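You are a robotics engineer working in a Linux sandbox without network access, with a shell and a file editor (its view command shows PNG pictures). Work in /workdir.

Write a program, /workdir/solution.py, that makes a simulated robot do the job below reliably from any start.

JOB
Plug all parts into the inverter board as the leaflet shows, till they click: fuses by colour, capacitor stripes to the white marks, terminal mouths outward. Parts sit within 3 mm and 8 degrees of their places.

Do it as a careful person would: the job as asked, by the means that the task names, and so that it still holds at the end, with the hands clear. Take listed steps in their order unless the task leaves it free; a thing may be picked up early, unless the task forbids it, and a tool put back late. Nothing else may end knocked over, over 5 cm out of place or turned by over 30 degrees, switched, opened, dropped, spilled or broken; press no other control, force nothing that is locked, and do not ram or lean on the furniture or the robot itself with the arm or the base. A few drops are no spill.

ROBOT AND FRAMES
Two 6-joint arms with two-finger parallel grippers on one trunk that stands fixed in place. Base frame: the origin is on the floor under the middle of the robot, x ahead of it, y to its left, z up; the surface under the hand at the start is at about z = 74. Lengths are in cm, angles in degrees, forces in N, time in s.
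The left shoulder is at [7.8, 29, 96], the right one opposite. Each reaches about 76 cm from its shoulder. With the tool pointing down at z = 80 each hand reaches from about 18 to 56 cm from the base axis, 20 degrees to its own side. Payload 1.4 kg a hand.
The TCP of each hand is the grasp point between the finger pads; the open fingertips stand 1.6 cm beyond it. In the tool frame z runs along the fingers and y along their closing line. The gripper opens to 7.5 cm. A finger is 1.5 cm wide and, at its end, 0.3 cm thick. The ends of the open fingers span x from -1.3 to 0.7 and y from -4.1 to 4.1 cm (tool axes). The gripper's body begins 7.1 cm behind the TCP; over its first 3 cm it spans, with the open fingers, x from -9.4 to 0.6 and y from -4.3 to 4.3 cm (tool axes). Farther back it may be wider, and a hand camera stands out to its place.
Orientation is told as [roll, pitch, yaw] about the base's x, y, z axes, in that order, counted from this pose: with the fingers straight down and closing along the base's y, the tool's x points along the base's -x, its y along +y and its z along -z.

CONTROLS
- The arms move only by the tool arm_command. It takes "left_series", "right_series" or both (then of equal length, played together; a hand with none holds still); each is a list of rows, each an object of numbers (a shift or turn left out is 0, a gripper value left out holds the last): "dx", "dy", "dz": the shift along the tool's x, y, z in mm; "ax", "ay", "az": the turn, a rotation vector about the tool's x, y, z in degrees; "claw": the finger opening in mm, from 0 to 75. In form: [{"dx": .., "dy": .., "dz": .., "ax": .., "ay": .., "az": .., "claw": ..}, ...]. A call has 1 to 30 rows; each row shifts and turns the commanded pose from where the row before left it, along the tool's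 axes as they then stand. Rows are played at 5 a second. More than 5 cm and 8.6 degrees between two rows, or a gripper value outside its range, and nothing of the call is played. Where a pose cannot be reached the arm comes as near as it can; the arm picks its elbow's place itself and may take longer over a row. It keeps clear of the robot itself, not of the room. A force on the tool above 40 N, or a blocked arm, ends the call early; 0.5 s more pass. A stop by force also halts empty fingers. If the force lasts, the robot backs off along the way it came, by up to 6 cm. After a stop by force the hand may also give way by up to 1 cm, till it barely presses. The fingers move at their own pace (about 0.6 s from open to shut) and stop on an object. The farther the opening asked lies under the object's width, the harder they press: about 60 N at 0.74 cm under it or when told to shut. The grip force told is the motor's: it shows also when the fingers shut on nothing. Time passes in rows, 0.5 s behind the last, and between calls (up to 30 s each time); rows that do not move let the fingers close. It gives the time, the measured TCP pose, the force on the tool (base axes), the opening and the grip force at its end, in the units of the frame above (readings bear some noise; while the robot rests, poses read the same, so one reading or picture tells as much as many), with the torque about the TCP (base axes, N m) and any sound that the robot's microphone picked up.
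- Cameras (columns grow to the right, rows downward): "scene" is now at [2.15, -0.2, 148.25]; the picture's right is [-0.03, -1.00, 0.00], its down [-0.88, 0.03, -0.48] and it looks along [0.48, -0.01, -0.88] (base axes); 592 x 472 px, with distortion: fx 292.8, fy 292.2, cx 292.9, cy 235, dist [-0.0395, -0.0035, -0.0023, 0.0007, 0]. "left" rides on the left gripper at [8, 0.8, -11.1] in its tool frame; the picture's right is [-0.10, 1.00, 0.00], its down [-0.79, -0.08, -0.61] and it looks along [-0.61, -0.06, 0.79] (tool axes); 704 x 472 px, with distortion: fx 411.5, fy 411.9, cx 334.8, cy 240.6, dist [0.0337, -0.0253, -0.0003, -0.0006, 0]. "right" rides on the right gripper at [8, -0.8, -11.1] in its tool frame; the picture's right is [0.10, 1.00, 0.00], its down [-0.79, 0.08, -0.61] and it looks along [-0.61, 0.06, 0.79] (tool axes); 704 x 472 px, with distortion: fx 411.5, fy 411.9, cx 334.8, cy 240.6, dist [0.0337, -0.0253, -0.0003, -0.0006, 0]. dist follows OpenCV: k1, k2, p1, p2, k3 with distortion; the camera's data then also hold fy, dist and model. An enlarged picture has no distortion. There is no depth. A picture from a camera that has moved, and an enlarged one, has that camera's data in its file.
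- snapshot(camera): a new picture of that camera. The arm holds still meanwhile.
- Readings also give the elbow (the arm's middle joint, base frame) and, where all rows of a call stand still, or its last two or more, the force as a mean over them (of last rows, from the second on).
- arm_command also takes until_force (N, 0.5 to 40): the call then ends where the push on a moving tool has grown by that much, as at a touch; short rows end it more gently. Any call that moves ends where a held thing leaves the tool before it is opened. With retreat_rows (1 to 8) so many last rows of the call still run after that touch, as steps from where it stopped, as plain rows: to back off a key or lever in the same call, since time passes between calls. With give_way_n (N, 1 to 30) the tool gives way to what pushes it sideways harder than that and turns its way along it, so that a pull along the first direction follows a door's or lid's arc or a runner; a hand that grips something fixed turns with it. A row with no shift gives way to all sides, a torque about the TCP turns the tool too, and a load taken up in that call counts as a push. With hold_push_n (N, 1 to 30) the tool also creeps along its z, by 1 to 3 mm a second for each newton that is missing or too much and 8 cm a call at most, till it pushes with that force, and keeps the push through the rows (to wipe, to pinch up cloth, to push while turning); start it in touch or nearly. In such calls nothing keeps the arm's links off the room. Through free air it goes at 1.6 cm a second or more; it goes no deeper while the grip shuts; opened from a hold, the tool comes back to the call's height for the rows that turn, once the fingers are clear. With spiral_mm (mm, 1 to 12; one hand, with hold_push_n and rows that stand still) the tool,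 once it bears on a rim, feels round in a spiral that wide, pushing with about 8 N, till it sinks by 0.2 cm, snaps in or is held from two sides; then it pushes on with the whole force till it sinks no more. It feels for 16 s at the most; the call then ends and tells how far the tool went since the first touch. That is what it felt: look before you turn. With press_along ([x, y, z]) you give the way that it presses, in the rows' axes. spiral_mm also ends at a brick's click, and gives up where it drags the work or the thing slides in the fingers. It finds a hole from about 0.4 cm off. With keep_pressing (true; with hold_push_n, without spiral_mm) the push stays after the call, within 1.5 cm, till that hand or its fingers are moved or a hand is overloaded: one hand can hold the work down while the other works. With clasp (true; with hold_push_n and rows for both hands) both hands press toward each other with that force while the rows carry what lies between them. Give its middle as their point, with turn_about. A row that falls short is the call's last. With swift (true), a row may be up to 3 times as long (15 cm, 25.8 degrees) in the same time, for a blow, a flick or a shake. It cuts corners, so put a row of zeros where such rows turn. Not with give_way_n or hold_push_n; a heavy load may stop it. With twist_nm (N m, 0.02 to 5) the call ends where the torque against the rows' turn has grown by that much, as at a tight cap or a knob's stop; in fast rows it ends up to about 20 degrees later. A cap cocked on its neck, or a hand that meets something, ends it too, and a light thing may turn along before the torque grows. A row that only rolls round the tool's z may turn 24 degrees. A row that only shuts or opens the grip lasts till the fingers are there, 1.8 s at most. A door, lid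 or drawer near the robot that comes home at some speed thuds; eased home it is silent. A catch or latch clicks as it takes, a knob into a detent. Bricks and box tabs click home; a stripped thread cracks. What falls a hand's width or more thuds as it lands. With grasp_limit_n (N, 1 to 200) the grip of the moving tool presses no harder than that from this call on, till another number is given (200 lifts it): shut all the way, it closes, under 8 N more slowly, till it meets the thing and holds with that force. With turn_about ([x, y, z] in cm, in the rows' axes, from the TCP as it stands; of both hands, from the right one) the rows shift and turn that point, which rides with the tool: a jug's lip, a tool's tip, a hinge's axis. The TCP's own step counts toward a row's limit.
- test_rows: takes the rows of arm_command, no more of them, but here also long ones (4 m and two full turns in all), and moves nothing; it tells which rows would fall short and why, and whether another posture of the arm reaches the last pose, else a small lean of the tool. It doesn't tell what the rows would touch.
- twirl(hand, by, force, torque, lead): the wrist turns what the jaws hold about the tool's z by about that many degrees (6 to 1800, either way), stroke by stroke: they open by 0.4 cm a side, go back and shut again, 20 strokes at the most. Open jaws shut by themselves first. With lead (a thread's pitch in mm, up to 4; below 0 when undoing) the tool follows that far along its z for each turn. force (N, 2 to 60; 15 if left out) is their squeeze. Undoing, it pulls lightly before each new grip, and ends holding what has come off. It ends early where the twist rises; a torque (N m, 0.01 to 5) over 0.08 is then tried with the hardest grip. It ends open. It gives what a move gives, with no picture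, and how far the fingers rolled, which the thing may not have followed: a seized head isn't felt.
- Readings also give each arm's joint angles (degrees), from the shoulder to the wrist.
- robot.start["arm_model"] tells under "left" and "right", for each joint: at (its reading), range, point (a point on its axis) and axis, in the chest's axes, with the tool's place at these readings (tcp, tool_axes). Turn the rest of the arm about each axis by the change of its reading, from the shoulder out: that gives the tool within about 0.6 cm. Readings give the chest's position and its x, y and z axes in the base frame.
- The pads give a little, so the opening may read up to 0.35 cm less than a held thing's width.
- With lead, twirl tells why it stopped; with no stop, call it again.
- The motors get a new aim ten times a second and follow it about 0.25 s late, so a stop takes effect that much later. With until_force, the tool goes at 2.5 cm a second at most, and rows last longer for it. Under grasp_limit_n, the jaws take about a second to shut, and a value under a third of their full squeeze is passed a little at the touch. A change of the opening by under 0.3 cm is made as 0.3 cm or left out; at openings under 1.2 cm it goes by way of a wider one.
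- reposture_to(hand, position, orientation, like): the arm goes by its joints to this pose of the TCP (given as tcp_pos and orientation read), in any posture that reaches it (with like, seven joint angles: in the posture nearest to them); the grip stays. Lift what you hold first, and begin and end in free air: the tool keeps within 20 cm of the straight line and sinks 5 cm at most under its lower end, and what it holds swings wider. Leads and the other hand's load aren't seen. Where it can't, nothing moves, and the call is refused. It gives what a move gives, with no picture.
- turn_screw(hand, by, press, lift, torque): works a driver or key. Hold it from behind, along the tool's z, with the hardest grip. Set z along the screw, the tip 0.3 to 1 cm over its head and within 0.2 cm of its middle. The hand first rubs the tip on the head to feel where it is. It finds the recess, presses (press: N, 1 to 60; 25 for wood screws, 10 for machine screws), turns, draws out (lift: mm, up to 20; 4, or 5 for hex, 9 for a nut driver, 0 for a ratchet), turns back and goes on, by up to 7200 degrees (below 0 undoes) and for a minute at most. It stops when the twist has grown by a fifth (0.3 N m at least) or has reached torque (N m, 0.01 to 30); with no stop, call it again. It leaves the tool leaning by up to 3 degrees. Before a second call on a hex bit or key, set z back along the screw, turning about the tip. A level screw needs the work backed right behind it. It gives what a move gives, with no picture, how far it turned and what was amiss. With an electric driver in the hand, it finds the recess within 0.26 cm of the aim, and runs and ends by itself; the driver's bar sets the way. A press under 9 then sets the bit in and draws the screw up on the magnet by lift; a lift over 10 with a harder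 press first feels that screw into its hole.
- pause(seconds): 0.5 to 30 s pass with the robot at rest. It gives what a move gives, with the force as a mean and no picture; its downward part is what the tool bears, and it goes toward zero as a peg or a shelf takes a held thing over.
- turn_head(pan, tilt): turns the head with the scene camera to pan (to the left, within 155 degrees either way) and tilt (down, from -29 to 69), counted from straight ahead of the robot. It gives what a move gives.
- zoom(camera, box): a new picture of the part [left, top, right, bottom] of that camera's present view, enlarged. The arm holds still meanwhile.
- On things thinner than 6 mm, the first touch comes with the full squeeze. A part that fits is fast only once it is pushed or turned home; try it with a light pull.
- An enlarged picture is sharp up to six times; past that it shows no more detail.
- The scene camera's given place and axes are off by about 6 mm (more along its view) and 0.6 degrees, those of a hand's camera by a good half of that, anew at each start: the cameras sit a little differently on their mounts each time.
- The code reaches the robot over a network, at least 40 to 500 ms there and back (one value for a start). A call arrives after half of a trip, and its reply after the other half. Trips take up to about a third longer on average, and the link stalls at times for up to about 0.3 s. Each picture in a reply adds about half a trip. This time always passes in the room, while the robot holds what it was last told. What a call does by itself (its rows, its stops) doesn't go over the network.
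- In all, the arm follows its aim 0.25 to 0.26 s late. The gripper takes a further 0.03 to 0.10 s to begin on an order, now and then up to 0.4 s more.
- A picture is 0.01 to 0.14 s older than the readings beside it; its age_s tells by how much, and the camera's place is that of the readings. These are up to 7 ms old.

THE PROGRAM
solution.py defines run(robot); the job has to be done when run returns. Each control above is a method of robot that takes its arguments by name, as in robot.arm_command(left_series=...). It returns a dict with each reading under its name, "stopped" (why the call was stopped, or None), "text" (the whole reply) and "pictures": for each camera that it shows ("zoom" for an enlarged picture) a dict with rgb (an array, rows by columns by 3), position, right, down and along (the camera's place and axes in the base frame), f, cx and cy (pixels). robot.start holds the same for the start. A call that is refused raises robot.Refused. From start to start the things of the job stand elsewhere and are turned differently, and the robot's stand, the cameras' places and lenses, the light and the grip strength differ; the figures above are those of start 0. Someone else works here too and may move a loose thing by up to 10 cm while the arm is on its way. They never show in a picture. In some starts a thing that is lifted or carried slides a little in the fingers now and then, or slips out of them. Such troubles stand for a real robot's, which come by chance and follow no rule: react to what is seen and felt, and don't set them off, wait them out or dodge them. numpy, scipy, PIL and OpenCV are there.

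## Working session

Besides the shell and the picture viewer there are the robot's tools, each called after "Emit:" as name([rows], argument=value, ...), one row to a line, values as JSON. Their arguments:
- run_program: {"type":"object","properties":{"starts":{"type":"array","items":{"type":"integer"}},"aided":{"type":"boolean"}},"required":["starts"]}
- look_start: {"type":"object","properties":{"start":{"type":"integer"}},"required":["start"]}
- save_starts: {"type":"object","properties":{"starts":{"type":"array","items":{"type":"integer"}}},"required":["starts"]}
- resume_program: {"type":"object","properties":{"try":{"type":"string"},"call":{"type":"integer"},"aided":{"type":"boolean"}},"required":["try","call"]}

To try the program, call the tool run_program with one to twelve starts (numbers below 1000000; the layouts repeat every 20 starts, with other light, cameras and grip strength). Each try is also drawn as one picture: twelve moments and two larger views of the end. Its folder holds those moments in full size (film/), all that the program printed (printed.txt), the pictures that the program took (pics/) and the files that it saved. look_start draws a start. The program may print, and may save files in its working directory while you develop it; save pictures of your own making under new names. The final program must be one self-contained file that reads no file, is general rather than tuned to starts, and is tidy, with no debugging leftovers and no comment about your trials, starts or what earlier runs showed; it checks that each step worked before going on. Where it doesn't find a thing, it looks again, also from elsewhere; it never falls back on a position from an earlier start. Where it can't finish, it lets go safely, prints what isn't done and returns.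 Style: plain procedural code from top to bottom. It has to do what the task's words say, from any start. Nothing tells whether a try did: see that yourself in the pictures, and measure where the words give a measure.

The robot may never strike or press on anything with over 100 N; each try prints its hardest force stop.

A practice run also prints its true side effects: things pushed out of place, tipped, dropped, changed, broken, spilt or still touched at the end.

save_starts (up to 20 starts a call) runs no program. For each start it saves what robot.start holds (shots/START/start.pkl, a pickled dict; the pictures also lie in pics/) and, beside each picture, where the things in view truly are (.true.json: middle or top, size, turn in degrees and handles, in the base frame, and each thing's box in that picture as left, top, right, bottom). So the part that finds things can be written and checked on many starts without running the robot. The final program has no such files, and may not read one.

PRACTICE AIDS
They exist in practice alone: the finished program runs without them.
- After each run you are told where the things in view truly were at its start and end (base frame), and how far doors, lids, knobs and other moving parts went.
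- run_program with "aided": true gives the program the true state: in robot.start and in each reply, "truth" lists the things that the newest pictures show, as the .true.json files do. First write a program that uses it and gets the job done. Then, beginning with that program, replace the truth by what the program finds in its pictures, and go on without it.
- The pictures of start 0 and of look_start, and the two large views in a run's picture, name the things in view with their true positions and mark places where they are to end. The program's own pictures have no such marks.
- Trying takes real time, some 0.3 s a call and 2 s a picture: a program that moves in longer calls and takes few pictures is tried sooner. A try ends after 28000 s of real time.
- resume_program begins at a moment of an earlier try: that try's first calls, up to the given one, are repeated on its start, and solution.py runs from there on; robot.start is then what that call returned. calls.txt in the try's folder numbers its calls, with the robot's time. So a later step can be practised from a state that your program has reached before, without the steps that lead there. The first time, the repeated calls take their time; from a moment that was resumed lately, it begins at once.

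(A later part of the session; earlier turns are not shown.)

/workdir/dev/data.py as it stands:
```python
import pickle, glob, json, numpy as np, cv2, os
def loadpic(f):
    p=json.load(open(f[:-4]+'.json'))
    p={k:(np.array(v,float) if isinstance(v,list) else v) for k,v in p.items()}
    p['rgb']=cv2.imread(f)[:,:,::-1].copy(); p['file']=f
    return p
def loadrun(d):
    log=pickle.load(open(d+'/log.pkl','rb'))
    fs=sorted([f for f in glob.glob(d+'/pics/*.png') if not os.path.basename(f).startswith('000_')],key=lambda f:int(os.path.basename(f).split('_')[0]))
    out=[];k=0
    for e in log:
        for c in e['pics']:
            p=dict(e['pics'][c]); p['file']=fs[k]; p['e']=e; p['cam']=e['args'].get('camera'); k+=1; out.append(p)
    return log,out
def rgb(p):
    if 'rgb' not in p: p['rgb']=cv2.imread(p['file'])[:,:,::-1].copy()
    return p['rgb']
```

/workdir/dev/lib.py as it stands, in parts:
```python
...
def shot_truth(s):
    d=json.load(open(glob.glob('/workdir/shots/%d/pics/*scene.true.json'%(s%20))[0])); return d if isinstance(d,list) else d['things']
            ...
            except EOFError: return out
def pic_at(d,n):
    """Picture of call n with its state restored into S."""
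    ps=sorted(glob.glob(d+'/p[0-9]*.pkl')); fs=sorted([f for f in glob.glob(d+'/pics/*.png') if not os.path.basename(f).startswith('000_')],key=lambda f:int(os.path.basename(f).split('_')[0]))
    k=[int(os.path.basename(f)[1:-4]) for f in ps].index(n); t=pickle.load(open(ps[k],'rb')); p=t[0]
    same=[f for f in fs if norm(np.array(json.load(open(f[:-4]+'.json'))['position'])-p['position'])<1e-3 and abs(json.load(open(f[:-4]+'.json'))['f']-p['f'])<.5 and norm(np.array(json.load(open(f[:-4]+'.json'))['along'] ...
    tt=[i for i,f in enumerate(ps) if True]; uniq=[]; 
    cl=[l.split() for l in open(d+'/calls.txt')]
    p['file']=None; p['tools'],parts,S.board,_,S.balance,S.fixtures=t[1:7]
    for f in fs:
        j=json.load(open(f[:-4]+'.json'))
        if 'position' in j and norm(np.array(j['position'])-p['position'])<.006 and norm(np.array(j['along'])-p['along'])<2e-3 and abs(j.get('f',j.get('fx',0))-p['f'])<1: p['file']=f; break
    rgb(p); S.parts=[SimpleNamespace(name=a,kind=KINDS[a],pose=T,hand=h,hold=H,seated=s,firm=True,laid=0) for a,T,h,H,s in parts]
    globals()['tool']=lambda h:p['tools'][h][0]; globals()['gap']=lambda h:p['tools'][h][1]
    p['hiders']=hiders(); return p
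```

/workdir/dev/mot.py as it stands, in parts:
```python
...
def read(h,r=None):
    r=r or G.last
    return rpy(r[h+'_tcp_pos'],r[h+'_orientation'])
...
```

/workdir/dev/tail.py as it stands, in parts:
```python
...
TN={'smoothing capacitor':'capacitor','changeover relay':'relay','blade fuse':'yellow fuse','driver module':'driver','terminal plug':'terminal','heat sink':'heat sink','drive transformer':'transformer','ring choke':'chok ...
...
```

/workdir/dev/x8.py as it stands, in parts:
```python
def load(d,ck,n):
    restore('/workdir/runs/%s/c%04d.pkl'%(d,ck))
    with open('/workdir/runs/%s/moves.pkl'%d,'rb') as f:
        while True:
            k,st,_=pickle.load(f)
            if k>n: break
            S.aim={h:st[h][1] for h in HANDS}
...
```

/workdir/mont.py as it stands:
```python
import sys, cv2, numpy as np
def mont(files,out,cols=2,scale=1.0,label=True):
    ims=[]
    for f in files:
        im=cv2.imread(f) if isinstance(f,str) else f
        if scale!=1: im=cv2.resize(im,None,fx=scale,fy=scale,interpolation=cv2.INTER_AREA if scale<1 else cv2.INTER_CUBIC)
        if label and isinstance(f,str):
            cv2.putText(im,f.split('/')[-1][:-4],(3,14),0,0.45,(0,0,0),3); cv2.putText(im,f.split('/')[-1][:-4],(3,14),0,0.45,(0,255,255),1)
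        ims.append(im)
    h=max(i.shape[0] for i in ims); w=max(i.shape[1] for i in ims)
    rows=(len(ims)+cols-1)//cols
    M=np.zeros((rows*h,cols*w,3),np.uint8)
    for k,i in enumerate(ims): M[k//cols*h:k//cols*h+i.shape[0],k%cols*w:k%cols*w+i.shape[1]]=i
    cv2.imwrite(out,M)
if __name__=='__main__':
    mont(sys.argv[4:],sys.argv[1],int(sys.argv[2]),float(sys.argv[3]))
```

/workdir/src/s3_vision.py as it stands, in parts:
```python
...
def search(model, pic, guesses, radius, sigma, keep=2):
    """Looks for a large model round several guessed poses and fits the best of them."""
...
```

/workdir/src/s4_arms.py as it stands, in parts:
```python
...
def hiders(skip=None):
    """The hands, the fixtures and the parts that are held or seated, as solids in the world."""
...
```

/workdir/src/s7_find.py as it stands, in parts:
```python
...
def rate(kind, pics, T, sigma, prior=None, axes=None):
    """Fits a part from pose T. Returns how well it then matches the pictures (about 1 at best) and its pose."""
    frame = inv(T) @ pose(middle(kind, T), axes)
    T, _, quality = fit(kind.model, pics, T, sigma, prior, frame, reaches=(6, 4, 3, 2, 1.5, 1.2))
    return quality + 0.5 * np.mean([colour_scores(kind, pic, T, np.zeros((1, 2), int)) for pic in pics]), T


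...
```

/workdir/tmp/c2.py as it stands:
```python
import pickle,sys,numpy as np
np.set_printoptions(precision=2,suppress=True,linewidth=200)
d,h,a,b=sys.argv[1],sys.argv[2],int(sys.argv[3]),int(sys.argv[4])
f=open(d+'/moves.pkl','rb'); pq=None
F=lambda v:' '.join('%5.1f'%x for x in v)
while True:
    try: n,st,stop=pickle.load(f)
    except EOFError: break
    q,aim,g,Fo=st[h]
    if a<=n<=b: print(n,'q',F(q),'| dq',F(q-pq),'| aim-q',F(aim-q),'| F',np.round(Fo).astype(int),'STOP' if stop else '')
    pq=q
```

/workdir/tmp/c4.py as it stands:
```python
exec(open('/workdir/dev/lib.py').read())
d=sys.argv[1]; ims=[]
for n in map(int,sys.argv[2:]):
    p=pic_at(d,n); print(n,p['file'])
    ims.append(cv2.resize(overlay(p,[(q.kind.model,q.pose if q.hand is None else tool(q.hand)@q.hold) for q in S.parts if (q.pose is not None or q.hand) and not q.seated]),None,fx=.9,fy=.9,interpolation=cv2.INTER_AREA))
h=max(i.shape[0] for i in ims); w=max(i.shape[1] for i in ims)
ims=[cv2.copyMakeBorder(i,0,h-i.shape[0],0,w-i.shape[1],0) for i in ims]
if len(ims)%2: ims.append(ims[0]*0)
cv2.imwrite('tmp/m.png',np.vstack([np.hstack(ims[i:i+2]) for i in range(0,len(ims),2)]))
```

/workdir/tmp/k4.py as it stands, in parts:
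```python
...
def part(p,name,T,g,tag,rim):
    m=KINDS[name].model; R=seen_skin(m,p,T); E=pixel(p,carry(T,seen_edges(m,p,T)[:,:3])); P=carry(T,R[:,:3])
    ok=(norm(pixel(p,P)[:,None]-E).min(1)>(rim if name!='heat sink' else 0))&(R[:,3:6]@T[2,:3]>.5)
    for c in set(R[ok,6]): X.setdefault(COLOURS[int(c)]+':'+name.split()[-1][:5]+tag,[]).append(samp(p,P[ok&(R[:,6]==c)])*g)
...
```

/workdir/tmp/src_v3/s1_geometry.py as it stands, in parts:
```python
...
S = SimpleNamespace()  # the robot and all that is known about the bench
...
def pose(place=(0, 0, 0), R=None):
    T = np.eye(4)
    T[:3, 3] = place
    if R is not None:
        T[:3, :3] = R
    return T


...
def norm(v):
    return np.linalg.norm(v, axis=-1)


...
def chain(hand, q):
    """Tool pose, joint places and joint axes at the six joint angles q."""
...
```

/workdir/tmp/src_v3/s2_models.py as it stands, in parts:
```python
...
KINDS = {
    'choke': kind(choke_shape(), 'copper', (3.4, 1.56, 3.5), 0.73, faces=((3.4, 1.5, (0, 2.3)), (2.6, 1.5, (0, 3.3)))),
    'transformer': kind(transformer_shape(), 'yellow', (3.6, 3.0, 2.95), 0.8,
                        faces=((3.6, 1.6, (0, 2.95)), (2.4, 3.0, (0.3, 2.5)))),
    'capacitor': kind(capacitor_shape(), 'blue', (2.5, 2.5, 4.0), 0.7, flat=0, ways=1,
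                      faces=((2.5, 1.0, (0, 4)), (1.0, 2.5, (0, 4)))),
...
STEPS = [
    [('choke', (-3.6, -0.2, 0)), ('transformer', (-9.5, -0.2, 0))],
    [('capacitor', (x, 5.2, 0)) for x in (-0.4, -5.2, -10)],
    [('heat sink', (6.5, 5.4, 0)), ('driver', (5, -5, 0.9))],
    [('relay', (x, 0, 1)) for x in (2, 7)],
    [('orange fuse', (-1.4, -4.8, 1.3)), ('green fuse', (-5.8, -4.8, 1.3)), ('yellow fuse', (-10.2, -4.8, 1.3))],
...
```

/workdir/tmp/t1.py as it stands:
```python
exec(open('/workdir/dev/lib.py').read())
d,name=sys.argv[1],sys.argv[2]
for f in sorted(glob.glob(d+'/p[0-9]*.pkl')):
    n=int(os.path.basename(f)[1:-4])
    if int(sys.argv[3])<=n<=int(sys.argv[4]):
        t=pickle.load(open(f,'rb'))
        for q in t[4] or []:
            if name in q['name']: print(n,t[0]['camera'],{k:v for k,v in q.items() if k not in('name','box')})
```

```bash
cd /workdir && export OMP_NUM_THREADS=1 && awk -F'[][ ]' '$2>=284 && $2<=326' runs/028_start13/out.txt | cut -c1-170; python3 tmp/t1.py runs/028_start13 choke 286 330 | cut -c1-120; ls runs/028_start13/o03[0-2]* runs/028_start13/o029*
```

```text
[284 481s] TROUBLE the choke does not find its holes
[285 482s]   lay at [38 -23 78] up [0.00 .00 1.00] lean 7.47
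[290 498s] FETCH choke right cost 0.41 at [38 -23 78] lean 0.00 w 3.40
[292 502s] TROUBLE the choke is not where it was
[300 507s]   found choke 0.75 [38 -18 75] up [-.01 1.00 -.03] yaw 180
[300 507s]   survey done; missing set()
[300 507s] FETCH choke right cost 4.02 at [38 -18 75] lean 8.10 w 3.40
[302 516s]   examine choke 0.53 [-.02 2.63 -.53 91 -.72 .19]
[302 516s] TROUBLE the choke is not where it was
[310 529s]   found choke 0.67 [38 -18 75] up [0.02 1.00 -.02] yaw 179
[310 529s]   survey done; missing set()
[310 529s] FETCH choke right cost 4.13 at [38 -18 75] lean 1.47 w 3.40
[312 538s]   examine choke 0.67 [-.08 .62 .39 -92 1.71 -1.46]
[312 538s] FETCH choke right cost 0.41 at [38 -19 77] lean 1.31 w 3.40
[314 552s]   examine choke 0.48 [-.01 .80 -.64 91 -1.06 .74]
[314 552s] FETCH choke right cost 4.99 at [38 -18 75] lean 0.02 w 3.40
[316 562s]   examine choke 0.58 [0.06 .65 .83 -91 1.28 -1.85]
[316 562s] FETCH choke right cost 0.43 at [38 -19 77] lean 2.13 w 3.40
[318 572s]   examine choke 0.52 [-.07 .81 -.63 91 -.81 2.01]
[318 572s] FETCH choke right cost 4.81 at [38 -18 75] lean 0.22 w 3.40
[320 583s]   examine choke 0.64 [0.05 .65 .77 -90 .28 .03]
[320 583s] FETCH choke right cost 0.41 at [38 -19 77] lean 0.51 w 3.40
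[322 596s]   examine choke 0.56 [-.02 .73 -.64 90 -.46 -.13]
[322 596s] FETCH choke right cost 4.74 at [38 -18 75] lean 0.27 w 3.40
[324 611s]   examine choke 0.64 [0.03 .63 .76 -91 .26 -.17]
[324 611s] FETCH choke right cost 0.41 at [38 -19 77] lean 0.75 w 3.40
[326 624s]   examine choke 0.58 [0.01 .75 -.62 91 -.36 .26]
[326 624s] ===== choke False took 525 real 886
[326 624s] FETCH transformer right cost 3.09 at [53 -14 75] lean 10.31 w 3.60
292 right {'centre': [37.9, -18.3, 75.7], 'size': [3.4, 1.6, 4.2], 'yaw': 179.0, 'tilt': 119, 'foot_top_z': [73.9, 77.4]
295 scene {'centre': [37.9, -18.3, 75.7], 'size': [3.4, 1.6, 4.2], 'yaw': 179.0, 'tilt': 119, 'foot_top_z': [73.9, 77.4]
296 scene {'centre': [37.9, -18.3, 75.7], 'size': [3.4, 1.6, 4.2], 'yaw': 179.0, 'tilt': 119, 'foot_top_z': [73.9, 77.4]
297 scene {'centre': [37.9, -18.3, 75.7], 'size': [3.4, 1.6, 4.2], 'yaw': 179.0, 'tilt': 119, 'foot_top_z': [73.9, 77.4]
298 scene {'centre': [37.9, -18.3, 75.7], 'size': [3.4, 1.6, 4.2], 'yaw': 179.0, 'tilt': 119, 'foot_top_z': [73.9, 77.4]
299 scene {'centre': [37.9, -18.3, 75.7], 'size': [3.4, 1.6, 4.2], 'yaw': 179.0, 'tilt': 119, 'foot_top_z': [73.9, 77.4]
300 scene {'centre': [37.9, -18.3, 75.7], 'size': [3.4, 1.6, 4.2], 'yaw': 179.0, 'tilt': 119, 'foot_top_z': [73.9, 77.4]
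302 right {'centre': [37.9, -18.3, 75.7], 'size': [3.4, 1.6, 4.2], 'yaw': 179.0, 'tilt': 119, 'foot_top_z': [73.9, 77.4]
305 scene {'centre': [37.9, -18.3, 75.7], 'size': [3.4, 1.6, 4.2], 'yaw': 179.0, 'tilt': 119, 'foot_top_z': [73.9, 77.4]
306 scene {'centre': [37.9, -18.3, 75.7], 'size': [3.4, 1.6, 4.2], 'yaw': 179.0, 'tilt': 119, 'foot_top_z': [73.9, 77.4]
307 scene {'centre': [37.9, -18.3, 75.7], 'size': [3.4, 1.6, 4.2], 'yaw': 179.0, 'tilt': 119, 'foot_top_z': [73.9, 77.4]
308 scene {'centre': [37.9, -18.3, 75.7], 'size': [3.4, 1.6, 4.2], 'yaw': 179.0, 'tilt': 119, 'foot_top_z': [73.9, 77.4]
309 scene {'centre': [37.9, -18.3, 75.7], 'size': [3.4, 1.6, 4.2], 'yaw': 179.0, 'tilt': 119, 'foot_top_z': [73.9, 77.4]
310 scene {'centre': [37.9, -18.3, 75.7], 'size': [3.4, 1.6, 4.2], 'yaw': 179.0, 'tilt': 119, 'foot_top_z': [73.9, 77.4]
312 right {'centre': [37.9, -18.3, 75.7], 'size': [3.4, 1.6, 4.2], 'yaw': 179.0, 'tilt': 119, 'foot_top_z': [73.9, 77.4]
314 right {'centre': [37.9, -18.3, 75.7], 'size': [3.4, 1.6, 4.2], 'yaw': 179.0, 'tilt': 119, 'foot_top_z': [73.9, 77.4]
316 right {'centre': [37.9, -18.3, 75.7], 'size': [3.4, 1.6, 4.2], 'yaw': 179.0, 'tilt': 119, 'foot_top_z': [73.9, 77.4]
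318 right {'centre': [37.9, -18.3, 75.7], 'size': [3.4, 1.6, 4.2], 'yaw': 179.0, 'tilt': 119, 'foot_top_z': [73.9, 77.4]
320 right {'centre': [37.9, -18.3, 75.7], 'size': [3.4, 1.6, 4.2], 'yaw': 179.0, 'tilt': 119, 'foot_top_z': [73.9, 77.4]
322 right {'centre': [37.9, -18.3, 75.7], 'size': [3.4, 1.6, 4.2], 'yaw': 179.0, 'tilt': 119, 'foot_top_z': [73.9, 77.4]
324 right {'centre': [37.9, -18.3, 75.7], 'size': [3.4, 1.6, 4.2], 'yaw': 179.0, 'tilt': 119, 'foot_top_z': [73.9, 77.4]
326 right {'centre': [37.9, -18.3, 75.7], 'size': [3.4, 1.6, 4.2], 'yaw': 179.0, 'tilt': 119, 'foot_top_z': [73.9, 77.4]
328 right {'centre': [37.9, -18.3, 75.7], 'size': [3.4, 1.6, 4.2], 'yaw': 179.0, 'tilt': 119, 'foot_top_z': [73.9, 77.4]
runs/028_start13/o0302_examine.jpg
runs/028_start13/o0312_examine.jpg
runs/028_start13/o0314_examine.jpg
runs/028_start13/o0316_examine.jpg
runs/028_start13/o0318_examine.jpg
runs/028_start13/o0320_examine.jpg
runs/028_start13/o0322_examine.jpg
runs/028_start13/o0324_examine.jpg
runs/028_start13/o0326_examine.jpg
runs/028_start13/o0328_examine.jpgls: cannot access 'runs/028_start13/o029*': No such file or directory
```

```bash
cd /workdir && sed -n 1,222p src/s7_find.py
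```

```text
# ---------------------------------------------------------------- recognising parts

def colours_at(pic, points):
    points = points[in_frame(pic, points)]
    u, v = np.rint(pixel(pic, points[~hidden(points, pic['pose'][:3, 3], pic['hiders'])])).astype(int).T
    return pic['rgb'][v, u]


def balance(pics):
    """Sets a camera's white balance on the wood before and behind the board."""
    strips = carry(S.board, box(np.arange(-12, 12, 0.5), (-14, -13, -12, -11, 15, 16, 17), (TABLE_Z - BOARD_Z,)))
    wood = np.median(np.vstack([colours_at(pic, strips) for pic in pics] + [WOOD]), axis=0)
    S.balance[pics[0]['camera']] = WOOD / np.float32(wood)


def likeness(pic):
    """How well each pixel matches each colour, from 0 to 1 (colours by rows by columns)."""
    if 'like' not in pic:
        rgb = cv2.GaussianBlur(pic['rgb'].astype(np.float32), (0, 0), 0.8) * S.balance[pic['camera']] / 255
        hue, saturation, value = cv2.split(cv2.cvtColor(rgb, cv2.COLOR_RGB2HSV))
        channels = ((hue + 60) % 360 - 60, 6), (saturation, 0.09), (value, 0.15)
        if pic['camera'] != 'scene':  # a part's colours stay vivid in the shade of the fingers
            np.maximum(value, 0.6 * (saturation > 0.68) * (value > 0.12), out=value)
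        pic['like'] = np.array([np.clip(1 - np.max([np.maximum(low - x, x - high) / soft for (x, soft), (low, high)
                                                    in zip(channels, ranges)], axis=0), 0, 1)
                                for ranges in SHADES.values()])
        pic['like'][1][(pic['rgb'][..., 0] > 248) & (rgb[..., 2] > 1.03 * rgb[..., 1]) & (saturation < 0.4)] = 1  # glare
        pic['bare'] = pic['like'][:2].max(0)
    return pic['like']


def colour_scores(kind, pic, T, shifts):
    """How well the part's colours lie on the picture's and end at its outline, for each shift in pixels."""
    skin = seen_skin(kind.model, pic, T)
    if len(skin) < 8:
        return np.zeros(len(shifts))
    skin = skin[::len(skin) // 160 + 1]
    like, colours = likeness(pic).reshape(len(COLOURS), -1), skin[:, 6].astype(int)
    i = shifted_pixels(pic, pixel(pic, carry(T, skin[:, :3])), shifts)
    shaded = (skin[:, 3:6] @ T[2, :3] < 0.5) | ('held' in pic)
    mirrors = (colours == COLOURS.index('grey')) & ('held' in pic)
    inside = np.maximum(like[colours[:, None], i], 0.7 * shaded[:, None] * (1 - pic['bare'].ravel()[i] * ~mirrors[:, None]))
    weight = skin[:, 7] * np.where(shaded, 0.5, 1)
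    w, t, h = kind.size
    hull = cv2.convexHull(pixel(pic, carry(T, box(w + 0.4, t + 0.4, (-0.2, h + 0.2)))).astype(np.float32))[:, 0]
    rim = np.vstack([hull + (np.roll(hull, 1, 0) - hull) * share for share in np.arange(0.1, 1, 0.2)])
    i = shifted_pixels(pic, rim, shifts)
    clutter = 0.8 * (1 - pic['bare'].ravel()[i]) * ('held' not in pic)
    spill = np.maximum(like[COLOURS.index(kind.colour), i], clutter).mean(0)
    return weight @ inside / weight.sum() - 0.7 * spill


def floor_at(point):
    """The height of the bench, a holder or the board under a point."""
    return max([TABLE_Z] + [T[2, 3] + half[2] for T, half, name in S.fixtures if name in ('holder', 'board')
                            and (abs(carry(inv(T), point)[:2]) < half[:2]).all()])


def middle(kind, T):
    return carry(T, [0, 0, kind.size[2] / 2])


def resting_poses(kind, floor):
    """The poses in which a part can rest on a floor at the origin, each with a bonus for how likely it is."""
    ups = [(0, 0, 0), (180, 0, 0), (90, 0, 0), (0, -90, 0)] + [(-90, 0, 0), (0, 90, 0)] * (kind.ways == 1)
    ups = [turn(*up) for up in ups]
    if kind is KINDS['capacitor']:
        ups += [turn(y=-90) @ turn(z=roll) for roll in (45, 135, 225, 315)]
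    for up in ups:
        stuck = up[2, 2] > 0.9 and abs(floor - FOAM_Z) < 0.1
        T = up @ pose([0, 0, -kind.size[2] / 2])
        height = floor + (kind.size[2] / 2 if stuck else -carry(T, kind.model.corners)[:, 2].min())
        likely = stuck or up[2, kind.flat] > 0.9 or kind is KINDS['capacitor'] and abs(up[2, 2]) < 0.1
        halved = abs(up[2, 2]) > 0.9 and kind.flat == 1
        for yaw in np.arange(-90, 90 if halved else 270, 15):
            yield pose([0, 0, height], S.board[:3, :3] @ rot([0, 0, yaw])) @ T, 0.04 if likely else -0.06


def rate(kind, pics, T, sigma, prior=None, axes=None):
    """Fits a part from pose T. Returns how well it then matches the pictures (about 1 at best) and its pose."""
    frame = inv(T) @ pose(middle(kind, T), axes)
    T, _, quality = fit(kind.model, pics, T, sigma, prior, frame, reaches=(6, 4, 3, 2, 1.5, 1.2))
    return quality + 0.5 * np.mean([colour_scores(kind, pic, T, np.zeros((1, 2), int)) for pic in pics]), T


def unlikely(kind, pic, T):
    """A penalty for a pose in which a part would be sunk into what it rests on, hang above it or be mostly hidden."""
    body = placed(T, part_balls(kind)[:27])
    sunk = -clearance(body, S.fixtures)
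    hanging = carry(T, kind.model.corners)[:, 2].min() - floor_at(middle(kind, T))
    unseen = hidden((body[:, :3] + middle(kind, T)) / 2, pic['pose'][:3, 3], pic['hiders']).mean()
    return 0.5 * np.clip(sunk - 0.3, 0, 1) + 0.3 * np.clip(hanging - 0.5, 0, 1) + np.clip(unseen - 0.5, 0, 1)


def locate(kind, pic, point, radius, known=None):
    """Looks for a resting part round a point, first of all as it was known to lie. Returns its match and pose."""
    scale = pic['f'] / norm(pic['pose'][:3, 3] - point)
    step = max(2, round(0.25 * scale))
    shifts, found = shift_grid(radius * scale, step), []
    uv = pixel(pic, point)

    def slid(T, shift):
        return pose(ground(pic, uv + shift, middle(kind, T)[2]) - middle(kind, T)) @ T

    floors = {round(floor_at(ground(pic, uv, z) + shift), 1) for z in (75, 77) for shift in box(3, 3, (0,))}
    guesses = [[] if known is None else [(known, 0.08)]] + [resting_poses(kind, floor) for floor in floors]
    for T, bonus in itertools.chain(*guesses):
        T = slid(T, 0)
        scores = colour_scores(kind, pic, T, shifts)
        if scores.max() > 0.15:
            scores += edge_scores(kind.model, pic, T, shifts, step / 2)
            T = slid(T, shifts[scores.argmax()])
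            found.append((scores.max() + bonus - unlikely(kind, pic, T), bonus, T))
    best = (0, None)
    for _, bonus, T in sorted(found, key=lambda f: -f[0])[:5]:
        score, T = rate(kind, [pic], T, [0.6, 0.6, 0.15, 6, 6, 12])
        best = max(best, (score + bonus - unlikely(kind, pic, T), T), key=lambda b: b[0])
    return best


# ---------------------------------------------------------------- surveying the bench
# The plan is a view from above, with x along its rows and y along its columns.

PLAN_STEP = 0.2
PLAN = box(np.arange(12, 88, PLAN_STEP), np.arange(-54, 66, PLAN_STEP), (75.,)).reshape(380, 600, 3)


def plan_of(pics, layer):
    """One layer of each picture, laid together on the plan; not a number where no picture reaches."""
    plan = np.full(PLAN.shape[:2], np.nan, np.float32)
    for pic in pics:
        likeness(pic)
        seen = in_frame(pic, PLAN, 6) & ((PLAN - pic['pose'][:3, 3]) @ pic['pose'][:3, 2] > 5)
        plan[seen] = cv2.remap(layer(pic), pixel(pic, PLAN).astype(np.float32), None, cv2.INTER_LINEAR)[seen]
    return plan


def shaped(mask, operation, size):
    brush = cv2.getStructuringElement(cv2.MORPH_ELLIPSE, (int(size / PLAN_STEP) | 1,) * 2)
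    return cv2.morphologyEx(mask.astype(np.uint8), operation, brush) > 0


def patches(mask, least):
    """The plan's points of each patch of at least so many square cm, the largest first."""
    _, labels, stats, _ = cv2.connectedComponentsWithStats(mask.astype(np.uint8))
    return [PLAN[labels == k] for k in np.argsort(-stats[:, 4]) if k and stats[k, 4] * PLAN_STEP ** 2 > least]


def covered(points):
    """The part of the plan that lies within the outline of these points."""
    cells = np.rint((points[:, :2] - PLAN[0, 0, :2])[:, ::-1] / PLAN_STEP).astype(np.int32)
    return cv2.fillConvexPoly(np.zeros(PLAN.shape[:2], np.uint8), cv2.convexHull(cells), 1) > 0


def shadow(solid, margin=0.):
    """The part of the plan that a box covers, seen from the scene camera."""
    T, half, _ = solid
    rays = carry(T, box(*(2 * (half + [margin, margin, 0])))) - S.lens['scene']['pose'][:3, 3]
    return covered(S.lens['scene']['pose'][:3, 3] + rays * (PLAN[0, 0, 2] - S.lens['scene']['pose'][2, 3]) / rays[:, 2:])


def rectangle(points, z):
    """The pose and the sides of the smallest rectangle round the points; its y is the longer side."""
    place, sides, angle = cv2.minAreaRect(points[:, :2].astype(np.float32))
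    return pose([*place, z], rot([0, 0, angle + 90 * (sides[0] > sides[1])])), sorted(sides)


def map_fixtures(pics):
    """Makes obstacles of the bench, the robot's stand, the board, the holders, the leaflet and other large things."""
    bare = plan_of(pics, lambda pic: pic['bare']) > 0.5
    foam = plan_of(pics, lambda pic: pic['like'][1]) > 0.5
    S.fixtures = [block(np.eye(4), (0, 200), 400, (0, TABLE_Z), name='bench'), S.stand,
                  block(S.board, 30.4, 17.8, (-2.2, -0.9), name='base'),
                  block(S.board, 27, 16, (-2.2, 0), name='board')]
    S.fixtures += [block(S.board @ pose([x, 0, 0]), 1.5, 14, (-1, 0.3), name='clamp') for x in (-13.95, 13.95)]
    S.fixtures += [block(S.board @ pose([x, y, 0]), *SOCKETS[name.split()[-1]], (0, z), name='socket')
                   for name, (x, y, z) in itertools.chain(*STEPS) if z]
    for points in patches(shaped(foam, cv2.MORPH_CLOSE, 2), 150):
        T = fit(FOAM, pics, rectangle(points, FOAM_Z)[0], [1, 1, 0.02, 0.1, 0.1, 3], reaches=(6, 5, 4, 3, 2, 1.5))[0]
        S.fixtures.append(block(T, 12.4, 28, (-1.4, 0), name='holder'))
    lit = plan_of([S.lens['scene']], lambda pic: pic['bare'] * pic['rgb'][..., 0]) * S.balance['scene'][0] > 125
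    S.bench = covered(np.vstack(patches(shaped(lit, cv2.MORPH_OPEN, 0.6), 120)))
    S.taken = shadow(S.fixtures[2], 0.15) | shadow(S.fixtures[3])
    large = shaped(shaped(S.bench & ~bare & ~S.taken, cv2.MORPH_CLOSE, 0.6), cv2.MORPH_OPEN, 5.2)
    for points in patches(large, 38):
        outline = cv2.convexHull(points[:, :2].astype(np.float32))[:, 0]
        if outline[:, 0].min() > S.board[0, 3] + 10 and abs(outline[:, 1].mean() - S.board[1, 3]) < 25:
            add_leaflet(outline)
        else:
            T, sides = rectangle(points, TABLE_Z)
            S.fixtures += [block(T, *sides, (0, 2.4), name='thing')] * (sides[1] < 30)
        S.taken |= shaped(covered(points), cv2.MORPH_DILATE, 1)


def add_leaflet(outline):
    """The leaflet stands on that edge of its patch which faces the robot."""
    ends = np.roll(outline, 1, 0)
    k = ((norm(ends - outline)) * ((outline + ends)[:, 0] / 2 < outline[:, 0].min() + 8)).argmax()
    along = unit(ends[k] - outline[k]) * np.sign(ends[k, 1] - outline[k, 1])
    foot = pose([*outline[k], TABLE_Z], np.c_[[along[1], -along[0], 0], [*along, 0], [0, 0, 1]])
    x, y, _ = carry(inv(foot), np.c_[outline, outline[:, 0]]).T
    S.fixtures.append(block(foot @ pose([0.8, 0, 0]) @ turn(y=10), (0, 14), (y[x < 4].min(), y[x < 4].max()), (0, 29),
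                            name='leaflet'))


def spots(pics):
    """Points of the plan where something small lies: neither wood nor foam, or a change on the board."""
    thing = plan_of(pics, lambda pic: np.maximum(1 - pic['bare'], norm(edge_field(pic, 0.5)).reshape(pic['bare'].shape)))
    thing *= S.bench & ~S.taken & ~(shadow(S.stand, 0.5) if pics[0]['camera'] == 'scene' else S.taken)
    strength = cv2.GaussianBlur(np.nan_to_num(thing), (0, 0), 0.8 / PLAN_STEP)
    peaks = (strength > 0.45) & (strength == cv2.dilate(strength, np.ones((11, 11))))
    return PLAN[peaks][np.argsort(-strength[peaks])]


def likely_kinds(pic, point):
    """The names of the kinds whose colours show round a point."""
    patch = point + box(*[np.linspace(-1.5, 1.5, 15)] * 2, (0,))
    u, v = np.rint(pixel(pic, patch[in_frame(pic, patch)])).astype(int).T
    shares = likeness(pic)[:, v, u].sum(1) / len(patch)
    return [name for name, kind in KINDS.items() if shares[COLOURS.index(kind.colour)] > 0.045]
```

```bash
cd /workdir && export OMP_NUM_THREADS=1 && rm -f tmp/m.png; python3 mont.py tmp/m.png 3 0.9 runs/028_start13/o0302_examine.jpg runs/028_start13/o0312_examine.jpg runs/028_start13/o0314_examine.jpg
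```

```text
(no output)
```

View /workdir/tmp/m.png

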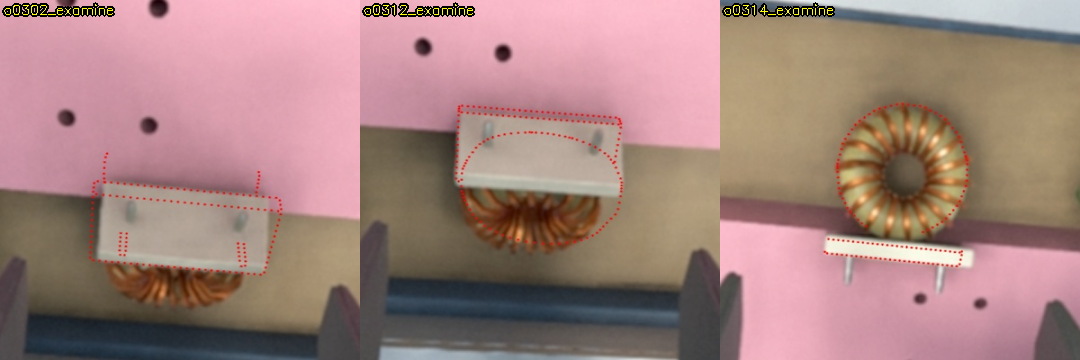

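```bash
cd /workdir && cat > tmp/t5.py <<'E'
import re,glob,numpy as np
R=[]
for d in sorted(glob.glob('runs/02[2-8]_start*/out.txt')):
    L=open(d).read().split('\n'); prev=-99
    for i,l in enumerate(L):
        m=re.search(r'\[(\d+) .*taker sees (\S+).*rooms \[(.*?)\]',l)
        if m:
            nxt=' '.join(L[i+1:i+6]); bad='NOT taken' in nxt.split('taker sees')[0]
            t=re.search(r'taken (\S+) of (\S+)',nxt)
            if int(m[1])-prev>12: R.append((max(map(float,m[3].split())),bad,d[5:-8],m[1],t and t.groups()))
            prev=int(m[1])
R.sort()
for lo,hi in ((-1,.1),(.1,.2),(.2,.3),(.3,.4),(.4,.5),(.5,9)):
    s=[r for r in R if lo<=r[0]<hi]; print(lo,hi,len(s),sum(r[1] for r in s))
for r in R:
    if r[1]: print(r)
E
python3 tmp/t5.py; grep -h "inspect" runs/02[238]_start*/out.txt | awk '{k=$4; r=$(NF-1); w=$NF; n[k]++; if(!(k in mn)||r<mn[k])mn[k]=r; d=r-w; if(!(k in md)||d<md[k])md[k]=d; s[k]+=d} END{for(k in n)print k,n[k],"min",mn[k],"min diff",md[k],"mean diff",s[k]/n[k]}'; sed -n '/^FINGER/,/^def moved/p' src/s2_models.py src/s3_vision.py | head -40; grep -n "tried\|laid" src/s6_setup.py
```

```text
-1 0.1 3 2
0.1 0.2 7 4
0.2 0.3 5 0
0.3 0.4 16 0
0.4 0.5 29 0
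0.5 9 76 0
(0.03, True, '028_start13', '434', ('3.11', '2.50'))
(0.07, True, '028_start13', '77', ('4.07', '3.40'))
(0.12, True, '022_start14', '634', ('3.00', '2.38'))
(0.13, True, '023_start0', '554', ('3.10', '2.38'))
(0.15, True, '023_start2', '397', ('3.65', '2.90'))
(0.17, True, '022_start8', '609', None)
orange 14 min 0.81 min diff 0 mean diff 0.0107143
heat 13 min 0.78 min diff -0.02 mean diff -0.000769231
driver 15 min 0.66 min diff -0.01 mean diff 0.0893333
terminal 28 min 0.64 min diff 0.3 mean diff 0.373929
relay 28 min 0.79 min diff -0.01 mean diff -0.000357143
capacitor 43 min 0.82 min diff 0.2 mean diff 0.242093
choke 12 min 0.62 min diff 0 mean diff 0.0158333
yellow 14 min 0.77 min diff -0.01 mean diff 0.000714286
transformer 16 min 0.50 min diff -0.04 mean diff -0.020625
green 14 min 0.70 min diff 0 mean diff 0
FINGER = [(1.5, (-0.73, 0.54), (-0.01, 0.26)), (-1.33, (-2.6, 0.68), (-0.01, 0.63)),
          (-4.0, (-4.2, 0.73), (0.12, 1.72)), (-7.1, (-8.0, 0.7), (0.33, 2.9))]


def finger_pieces(gap):
    cuts = [box(x, y, (z,)) + [0, gap / 2, 0] for z, x, y in FINGER]
    return [np.vstack(pair) * [1, s, 1] for s in (-1, 1) for pair in zip(cuts, cuts[1:])]


def hand_solids(gap):
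    """What a hand hides from a camera, in the tool frame."""
    return [planes(p) for p in finger_pieces(gap) + [box((-9.4, 1.1), 11, (-10.3, -6.8)),
                                                     box((-7.6, -1.2), 6.4, (-21, -10.3))]]


def finger_model(gap):
    """The long edges and the tips of the fingers."""
    model = build([(piece, None, 1) for piece in finger_pieces(gap)])
    z, lengthwise = model.edges[:, 2], abs(model.edges[:, 5]) > 0.3
    model.edges = model.edges[(lengthwise & (z > -5.5)) | (z > 1.2)]
    return model


# ---------------------------------------------------------------- fitting shapes to pictures
# A picture carries its camera's pose in the world ('pose') and the solids that hide things in it ('hiders').

def moved(solids, T, grow=0.):
21:                               laid=0, tried=False) for name, _ in itertools.chain(*STEPS)]
```

```bash
cd /workdir && export OMP_NUM_THREADS=1 && cat > tmp/t6.py <<'E'
exec(open('/workdir/dev/lib.py').read())
import re,collections
there=collections.defaultdict(list); away=collections.defaultdict(list)
for d in sorted(glob.glob('runs/028_start*')+glob.glob('runs/023_start[024]')+glob.glob('runs/022_start*')):
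    for n in sorted({int(m) for m in re.findall(r'\[(\d+) \d+s\]   inspect',open(d+'/out.txt').read())}):
        p=pic_at(d,n)
        for name,slot in itertools.chain(*STEPS):
            T=S.board@pose(slot); part=next((q for q in S.parts if q.seated and norm(q.pose[:3,3]-T[:3,3])<.5),None)
            kind=part.kind if part else KINDS[name]
            s,U=rate(kind,[dict(p,hiders=hiders(part))],T,[0.15, 0.15, 0.1, 1, 1, 2])
            out=d=='runs/028_start1' and name=='choke' and n>213
            if out: print('knocked',n,round(s,2))
            else: (there if part else away)[name].append(s)
for k in KINDS: print(k,'there',np.percentile(there[k],[0,10,50]),'away',np.percentile(away[k] or [0],[50,90,100]))
E
python3 tmp/t6.py
```

```text
knocked 268 0.33
knocked 339 0.33
knocked 407 0.33
knocked 553 0.33
knocked 590 0.33
choke there [0.27 0.27 0.29] away [0.27 0.27 0.27]
transformer there [0.05 0.06 0.09] away [0. 0. 0.]
capacitor there [0.06 0.07 0.09] away [0.09 0.13 0.14]
driver there [-0.01 -0.    0.04] away [0.04 0.08 0.08]
heat sink there [0.06 0.07 0.11] away [0.11 0.22 0.22]
relay there [-0.05 -0.01  0.04] away [0.04 0.12 0.13]
yellow fuse there [0.01 0.02 0.08] away [0.08 0.13 0.15]
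green fuse there [0.22 0.22 0.25] away [0.25 0.32 0.33]
orange fuse there [0.   0.01 0.03] away [0.03 0.11 0.15]
terminal there [0.17 0.19 0.29] away [0.29 0.35 0.37]
```

```bash
cd /workdir && export OMP_NUM_THREADS=1 && python3 - <<'E'
s=open('dev/lib.py').read()
a=s.index('def pic_at')
s=s[:a]+'''import functools
@functools.lru_cache(None)
def pic_files(d):
    ps=sorted(glob.glob(d+'/p[0-9]*.pkl')); fs=sorted([f for f in glob.glob(d+'/pics/*.png') if not os.path.basename(f).startswith('000_')],key=lambda f:int(os.path.basename(f).split('_')[0]))
    js=[json.load(open(f[:-4]+'.json')) for f in fs]; out={}; i=0
    for f in ps:
        p=pickle.load(open(f,'rb'))[0]
        for k in range(i,len(fs)):
            j=js[k]
            if 'position' in j and norm(np.array(j['position'])-p['position'])<.006 and norm(np.array(j['along'])-p['along'])<2e-3 and abs(j.get('f',j.get('fx',0))-p['f'])<1 and abs(j['cx']-p['cx'])<1 and abs(j['cy']-p['cy'])<1:
                out[int(os.path.basename(f)[1:-4])]=fs[k]; i=k+1; break
    return out
def pic_at(d,n):
    """Picture of call n with its state restored into S."""
    t=pickle.load(open(d+'/p%04d.pkl'%n,'rb')); p=t[0]
    p['file']=pic_files(d)[n]; p['tools'],parts,S.board,p['truth'],S.balance,S.fixtures=t[1:7]
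    rgb(p); S.parts=[SimpleNamespace(name=a,kind=KINDS[a],pose=T,hand=h,hold=H,seated=s,firm=True,laid=0,tried=False,looks=0) for a,T,h,H,s in parts]
    globals()['tool']=lambda h:p['tools'][h][0]; globals()['gap']=lambda h:p['tools'][h][1]
    p['hiders']=hiders(); return p
'''
open('dev/lib.py','w').write(s)
E
python3 tmp/t6.py
```

```text
knocked 268 0.31
knocked 339 0.3
knocked 407 0.3
knocked 553 0.31
knocked 590 0.31
choke there [0.59 0.62 0.67] away [0.27 0.28 0.28]
transformer there [0.49 0.51 0.55] away [0. 0. 0.]
capacitor there [0.82 0.87 0.9 ] away [0.1  0.14 0.15]
driver there [0.65 0.66 0.71] away [0.04 0.07 0.08]
heat sink there [0.78 0.79 0.83] away [0.11 0.22 0.22]
relay there [0.79 0.81 0.88] away [0.04 0.12 0.13]
yellow fuse there [0.77 0.78 0.86] away [0.07 0.12 0.14]
green fuse there [0.7  0.72 0.74] away [0.25 0.31 0.31]
orange fuse there [0.81 0.83 0.86] away [0.02 0.1  0.15]
terminal there [0.64 0.68 0.71] away [0.29 0.35 0.37]
```

```bash
cd /workdir && export OMP_NUM_THREADS=1 && cat > tmp/t7.py <<'E'
exec(open('/workdir/dev/lib.py').read())
out=[]
for s in range(20):
    for q in shot_truth(s):
        if q['name'] in TN:
            c=np.array(q['centre']); out.append((round(min(norm(c[:2]-[7.8,y]) for y in(29,-29)),1),s,q['name'][-9:],q['centre'],q['yaw']))
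for o in sorted(out)[::-1][:12]: print(o)
E
python3 tmp/t7.py; sed -n '/FETCH heat sink/,/===== heat/p' runs/023_start7/out.txt | cut -c1-170 | head -30; cat tmp/p1.py
```

```text
(np.float64(68.4), 7, 'heat sink', [76.1, -26.1, 75.2], 137.0)
(np.float64(65.5), 3, 'ansformer', [73.2, -25.2, 75.5], -169.0)
(np.float64(63.6), 0, 'ansformer', [71.3, -32.7, 75.5], -133.0)
(np.float64(61.6), 6, 'heat sink', [62.8, -1.3, 75.2], -89.0)
(np.float64(60.6), 19, 'ver relay', [61.7, -1.3, 75.0], 52.0)
(np.float64(60.5), 11, 'ansformer', [68.2, -25.3, 75.5], -100.0)
(np.float64(60.2), 14, 'er module', [61.7, -2.2, 74.6], -102.0)
(np.float64(60.1), 7, 'ver relay', [62.5, 4.1, 75.0], -37.0)
(np.float64(59.8), 13, 'heat sink', [67.1, -21.0, 75.2], -173.0)
(np.float64(59.0), 19, 'capacitor', [66.6, 24.2, 75.2], -63.0)
(np.float64(57.5), 1, 'capacitor', [65.2, 32.8, 75.2], 64.0)
(np.float64(57.4), 14, 'heat sink', [62.4, -11.3, 75.2], 18.0)
[298 697s] FETCH heat sink right cost 31.30 at [76 -25 75] lean 54.63 w 5.49
[300 705s]   examine heat sink 0.59 [-.12 .03 -.83 1.35 1.66 .56]
[302 711s]   half way [-.17 -.12 .02 .03 -.21 -.04] F=[-12  -1   3] open 7.51
[303 712s]   close_in [2.03 .73 .67 -.84 2.17 .61] F=[ 7 -1 -1]
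[304 715s]   close_in [-.12 -.23 .25 .61 -.87 -.32] F=[ 9  0 -2]
[305 717s]   gripped 0.00 of 5.49
[307 720s] TROUBLE the grip on the heat sink missed
[308 722s] FETCH heat sink right cost 29.54 at [75 -26 75] lean 54.63 w 5.31
[310 726s]   examine heat sink 0.58 [-1.85 -.03 1.29 -1.07 12 -1.05]
[310 726s] TROUBLE no heat sink is within reach
[331 737s]   found relay 1.15 [62 4.64 75] up [0.01 1.00 -.01] yaw -37
[331 737s]   found terminal 1.12 [46 -31 76] up [0.00 .00 1.00] yaw -100
[331 737s]   found terminal 1.12 [32 -29 76] up [0.00 .00 1.00] yaw -100
[331 737s]   found yellow fuse 1.12 [27 26 74] up [0.01 1.00 .04] yaw -166
[331 737s]   found green fuse 1.10 [29 17 74] up [-.01 1.00 .06] yaw -9
[331 737s]   found heat sink 1.02 [77 -26 75] up [0.00 1.00 -.00] yaw 152
[331 737s]   found relay 1.01 [39 -30 77] up [0.00 .01 1.00] yaw -100
[331 737s]   found orange fuse 0.99 [36 16 76] up [0.01 .01 1.00] yaw -90
[331 737s]   found driver 0.98 [57 -14 75] up [0.02 1.00 .02] yaw 82
[331 737s]   survey done; missing set()
[331 737s] TROUBLE no heat sink is within reach
[351 775s]   found relay 1.15 [62 4.64 75] up [0.01 1.00 -.01] yaw -37
[351 775s]   found terminal 1.12 [46 -31 76] up [0.00 .00 1.00] yaw -100
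[351 775s]   found terminal 1.12 [32 -29 76] up [0.00 .00 1.00] yaw -100
[351 775s]   found yellow fuse 1.11 [27 26 74] up [0.01 1.00 .04] yaw -166
[351 775s]   found green fuse 1.10 [29 17 74] up [-.01 1.00 .06] yaw -9
[351 775s]   found heat sink 1.03 [77 -26 75] up [0.00 1.00 -.00] yaw 152
[351 775s]   found relay 1.01 [39 -30 77] up [0.00 .01 1.00] yaw -100
[351 775s]   found orange fuse 0.99 [36 16 76] up [0.01 .01 1.00] yaw -90
[351 775s]   found driver 0.99 [57 -14 75] up [0.02 1.00 .02] yaw 82
exec(open('/workdir/dev/lib.py').read())
import time
def mock(s):
    t=shot_truth(s); H=[q for q in t if q['name']=='parts holder']
    S.correction={h:CORRECTION_MEAN.copy() for h in HANDS}; S.misses=[]
    for h in HANDS: o=float(os.environ.get('OFF',0)); S.correction[h][3]=o; S.correction[h][12]=.33*o
    p=loadpic(glob.glob('/workdir/shots/%d/pics/*scene.png'%s)[0]); p['pose']=given_pose(p); p['hiders']=[]
    r,g,b=np.moveaxis(p['rgb'].astype(float),-1,0); green=cv2.morphologyEx(((g>1.35*r)&(g>1.1*b)).astype(np.uint8),cv2.MORPH_CLOSE,np.ones((5,5)))
    _,_,st,mid=cv2.connectedComponentsWithStats(green); c=ground(p,mid[1+st[1:,4].argmax()],BOARD_Z)
    cand=[pose([x,y,BOARD_Z],rot([0,0,-90])) for x in(37.5,42.5,47.5) for y in(-9.5,-4.5,.5,5.5)]
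    S.board=max(cand,key=lambda T:edge_scores(BOARD,p,T,shift_grid(5,1),1).max()-norm(T[:3,3]-c)*.005)
    S.stand=block(np.eye(4),*STAND,name='stand')
    S.fixtures = [block(np.eye(4), (0, 200), 400, (0, TABLE_Z), name='bench'), S.stand, block(S.board, 30.4, 17.8, (-2.2, -0.9), name='base'), block(S.board, 27, 16, (-2.2, 0), name='board')]
    S.fixtures += [block(S.board @ pose([x, 0, 0]), 1.5, 14, (-1, 0.3), name='clamp') for x in (-13.95, 13.95)]
    S.fixtures += [block(S.board @ pose([x, y, 0]), *SOCKETS[name.split()[-1]], (0, z), name='socket') for name, (x, y, z) in itertools.chain(*STEPS) if z]
    for q in H: S.fixtures.append(block(pose(q['centre'],rot([0,0,q['yaw']])),12.4,28,1.4,name='holder'))
    bx,by=S.board[:2,3]
    S.fixtures.append(block(pose([bx+22,by,74])@turn(y=10),(0,14),36,(0,29),name='leaflet'))
    S.fixtures.append(block(pose([bx-8,by+43.5,74]),20,12,(0,2.4),name='thing'))
    S.bench=covered(box((bx-21,90),(-41,70),(0,)))
    S.parts=[SimpleNamespace(name=n,kind=KINDS[n],pose=T,hand=None,hold=None,seated=False,firm=True,laid=0) for n,T in named(t)]
def dry(s):
    mock(s); out=[]; t0=time.time(); G_=globals()
    def pick(part,take): part.hand,part.hold=take[1],inv(take[2]); out[-1]+=take[1][0]+'%d'%lean(part.pose@take[2])+('(%.0f)'%take[0])*int(take[0]>5); S.w=take[3]
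    def hand_over(part,seat,where): part.hand,part.hold=seat[1],inv(seat[2]); out[-1]+='H'; S.w=seat[3]
    def lay_down(part,seats): part.pose=plan_laying(part,seats,S.w); part.hand=None; part.laid+=1; out[-1]+='P>'
    def plug(part,target): h=part.hand; part.hand,part.pose,part.seated=None,target,True; out[-1]+='/%d,%d'%(lean(target@inv(part.hold)),rough_joints(h,target@inv(part.hold))[2])
    G_.update(pick=pick,hand_over=hand_over,lay_down=lay_down,plug=plug,say=lambda *a:0,gap=lambda h:S.w-.08)
    for name,slot in itertools.chain(*STEPS):
        target=S.board@pose(slot); ps=[p for p in S.parts if p.name==name and not p.seated]
        if not ps: continue
        seats=all_seatings(ps[0],target); out.append(name[:4]+':'); where=[p.pose[:2,3].round() for p in ps]
        try:
            for n in range(9):
                part=held_by('left') or held_by('right')
                pass_on(part,target,seats) if part else fetch(name,seats)
                if any(p.seated and p.pose is target for p in S.parts): break
            else: raise Trouble('loop')
        except Trouble as e:
            out[-1]+='FAIL(%s %s)'%(e,where); p=ps[0]; p.hand,p.pose,p.seated=None,target,True; S.parts=[q for q in S.parts if q.pose is not None]
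    print(s,S.board[:2,3],'%.0fs'%(time.time()-t0),' '.join(out),flush=True)
if __name__=='__main__':
    for s in map(int,sys.argv[1:]): dry(s)
```

```bash
cd /workdir && export OMP_NUM_THREADS=1 && python3 tmp/c2.py runs/023_start7 right 298 311; rm -f tmp/m.png; python3 tmp/c4.py runs/023_start7 300 310; sed -n '/^def forward/,$p' src/s1_geometry.py; grep -n "^LOW\|^HIGH\|LOW, HIGH" src/*.py
```

```text
299 q  -1.0  69.5  55.5   5.9  71.9 -24.4 | dq  60.0  64.7 -39.3 -74.1 -17.9 -24.3 | aim-q   0.2   2.1  -2.2  -0.4  -0.5  -0.6 | F [-10   0   1] 
301 q  -2.1  71.7  50.7   9.7  71.0 -26.5 | dq  -1.1   2.2  -4.8   3.8  -0.9  -2.1 | aim-q  -0.3   2.1  -2.1   1.4  -0.9  -0.7 | F [-12   2   2] 
302 q  -1.3  78.0  40.1  14.5  71.0 -26.1 | dq   0.8   6.2 -10.6   4.8  -0.0   0.4 | aim-q   0.3   1.6  -1.0   0.9   0.1   0.6 | F [-12  -1   3] 
303 q  -0.8  87.6  25.5  21.8  71.8 -25.9 | dq   0.5   9.7 -14.6   7.2   0.8   0.2 | aim-q   0.3  -0.3  -0.2  -0.3   0.5   0.7 | F [ 7 -1 -1] 
304 q  -0.9  86.1  26.0  19.3  71.6 -25.8 | dq  -0.1  -1.5   0.5  -2.4  -0.2   0.1 | aim-q   0.0  -1.9   0.9   0.5  -1.0   0.0 | F [ 9  0 -2] 
305 q  -0.9  85.5  27.4  18.7  71.5 -25.8 | dq   0.0  -0.7   1.4  -0.6  -0.1   0.0 | aim-q   0.0  -1.2  -0.5   1.2  -0.9   0.0 | F [ 6 -1 -2] 
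306 q  -0.9  86.6  25.2  19.9  71.5 -25.8 | dq  -0.0   1.1  -2.1   1.3   0.0   0.0 | aim-q   0.0  -2.4   1.6  -0.1  -0.9  -0.0 | F [ 9  0 -4] 
307 q  -2.1  70.5  52.1   6.2  70.3 -26.7 | dq  -1.2 -16.2  26.8 -13.8  -1.2  -0.9 | aim-q  -0.6  -1.1   1.5   1.4  -0.5  -0.6 | F [ 9  0 -1] 
309 q   6.1  70.2  54.3   6.8 105.6  24.9 | dq   8.2  -0.2   2.2   0.6  35.3  51.6 | aim-q   0.3   1.5  -0.1  -1.2   0.8   0.5 | F [-5 -1  1] 
300 runs/023_start7/pics/345_right.png
310 runs/023_start7/pics/356_right.png
def forward(hand, q):
    return chain(hand, q)[0]


def inverse(hand, T):
    """Joint angles for a tool pose, or for a stack of them. Out of reach, the elbow's angle is out of range."""
    s, x, z = SIDE[hand], T[..., :3, 0], T[..., :3, 2]
    wrist = T[..., :3, 3] - 16.63 * z - 4.4 * x - [6, 30 * s, 96]
    swing = np.arctan2(wrist[..., 1], wrist[..., 0])
    cos, sin = np.cos(swing), np.sin(swing)
    pitch = np.arctan2(-z[..., 0] * cos - z[..., 1] * sin, -z[..., 2])
    out = np.hypot(wrist[..., 0], wrist[..., 1]) - 2 + 7.4 * np.sin(pitch)
    up = wrist[..., 2] + 7.4 * np.cos(pitch)
    upper, fore = 26.4, np.hypot(24.5, 6)
    c = (out ** 2 + up ** 2 - upper ** 2 - fore ** 2) / (2 * upper * fore)
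    bend = np.arccos(np.clip(c, -1, 1))
    shoulder = np.arctan2(out, up) - np.arctan2(fore * np.sin(bend), upper + fore * np.cos(bend))
    elbow = np.where(c > 1, -c, bend + np.arctan2(6, 24.5))
    axis = np.stack([cos * np.cos(pitch), sin * np.cos(pitch), -np.sin(pitch)], -1)
    roll = np.arctan2(-(axis * T[..., :3, 1]).sum(-1), -(axis * x).sum(-1))
    lean = np.arcsin(np.clip(z[..., 1] * cos - z[..., 0] * sin, -1, 1))
    return np.degrees(np.stack([-s * swing, shoulder, elbow, np.pi + pitch - shoulder - elbow,
                                np.pi / 2 + s * lean, s * roll], -1))


def slack(q):
    """How far the nearest joint is from its end; an almost straight elbow counts as at its end."""
    return np.minimum(np.minimum(q - LOW, HIGH - q).min(-1), q[..., 2] - 16)


def joint_twists(hand, q, frame):
    """How a frame fixed to the tool is nudged by one degree of each joint (6 x 6)."""
    tool, places, axes = chain(hand, q)
    T = tool @ frame
    return np.c_[np.radians(np.cross(axes, T[:3, 3] - places)) @ T[:3, :3], axes @ T[:3, :3]].T
src/s1_geometry.py:95:LOW = np.array([-148., -88, 10, -88, 12, -118])
src/s1_geometry.py:96:HIGH = np.array([173., 118, 175, 88, 168, 118])
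src/s1_geometry.py:141:    return np.minimum(np.minimum(q - LOW, HIGH - q).min(-1), q[..., 2] - 16)
```

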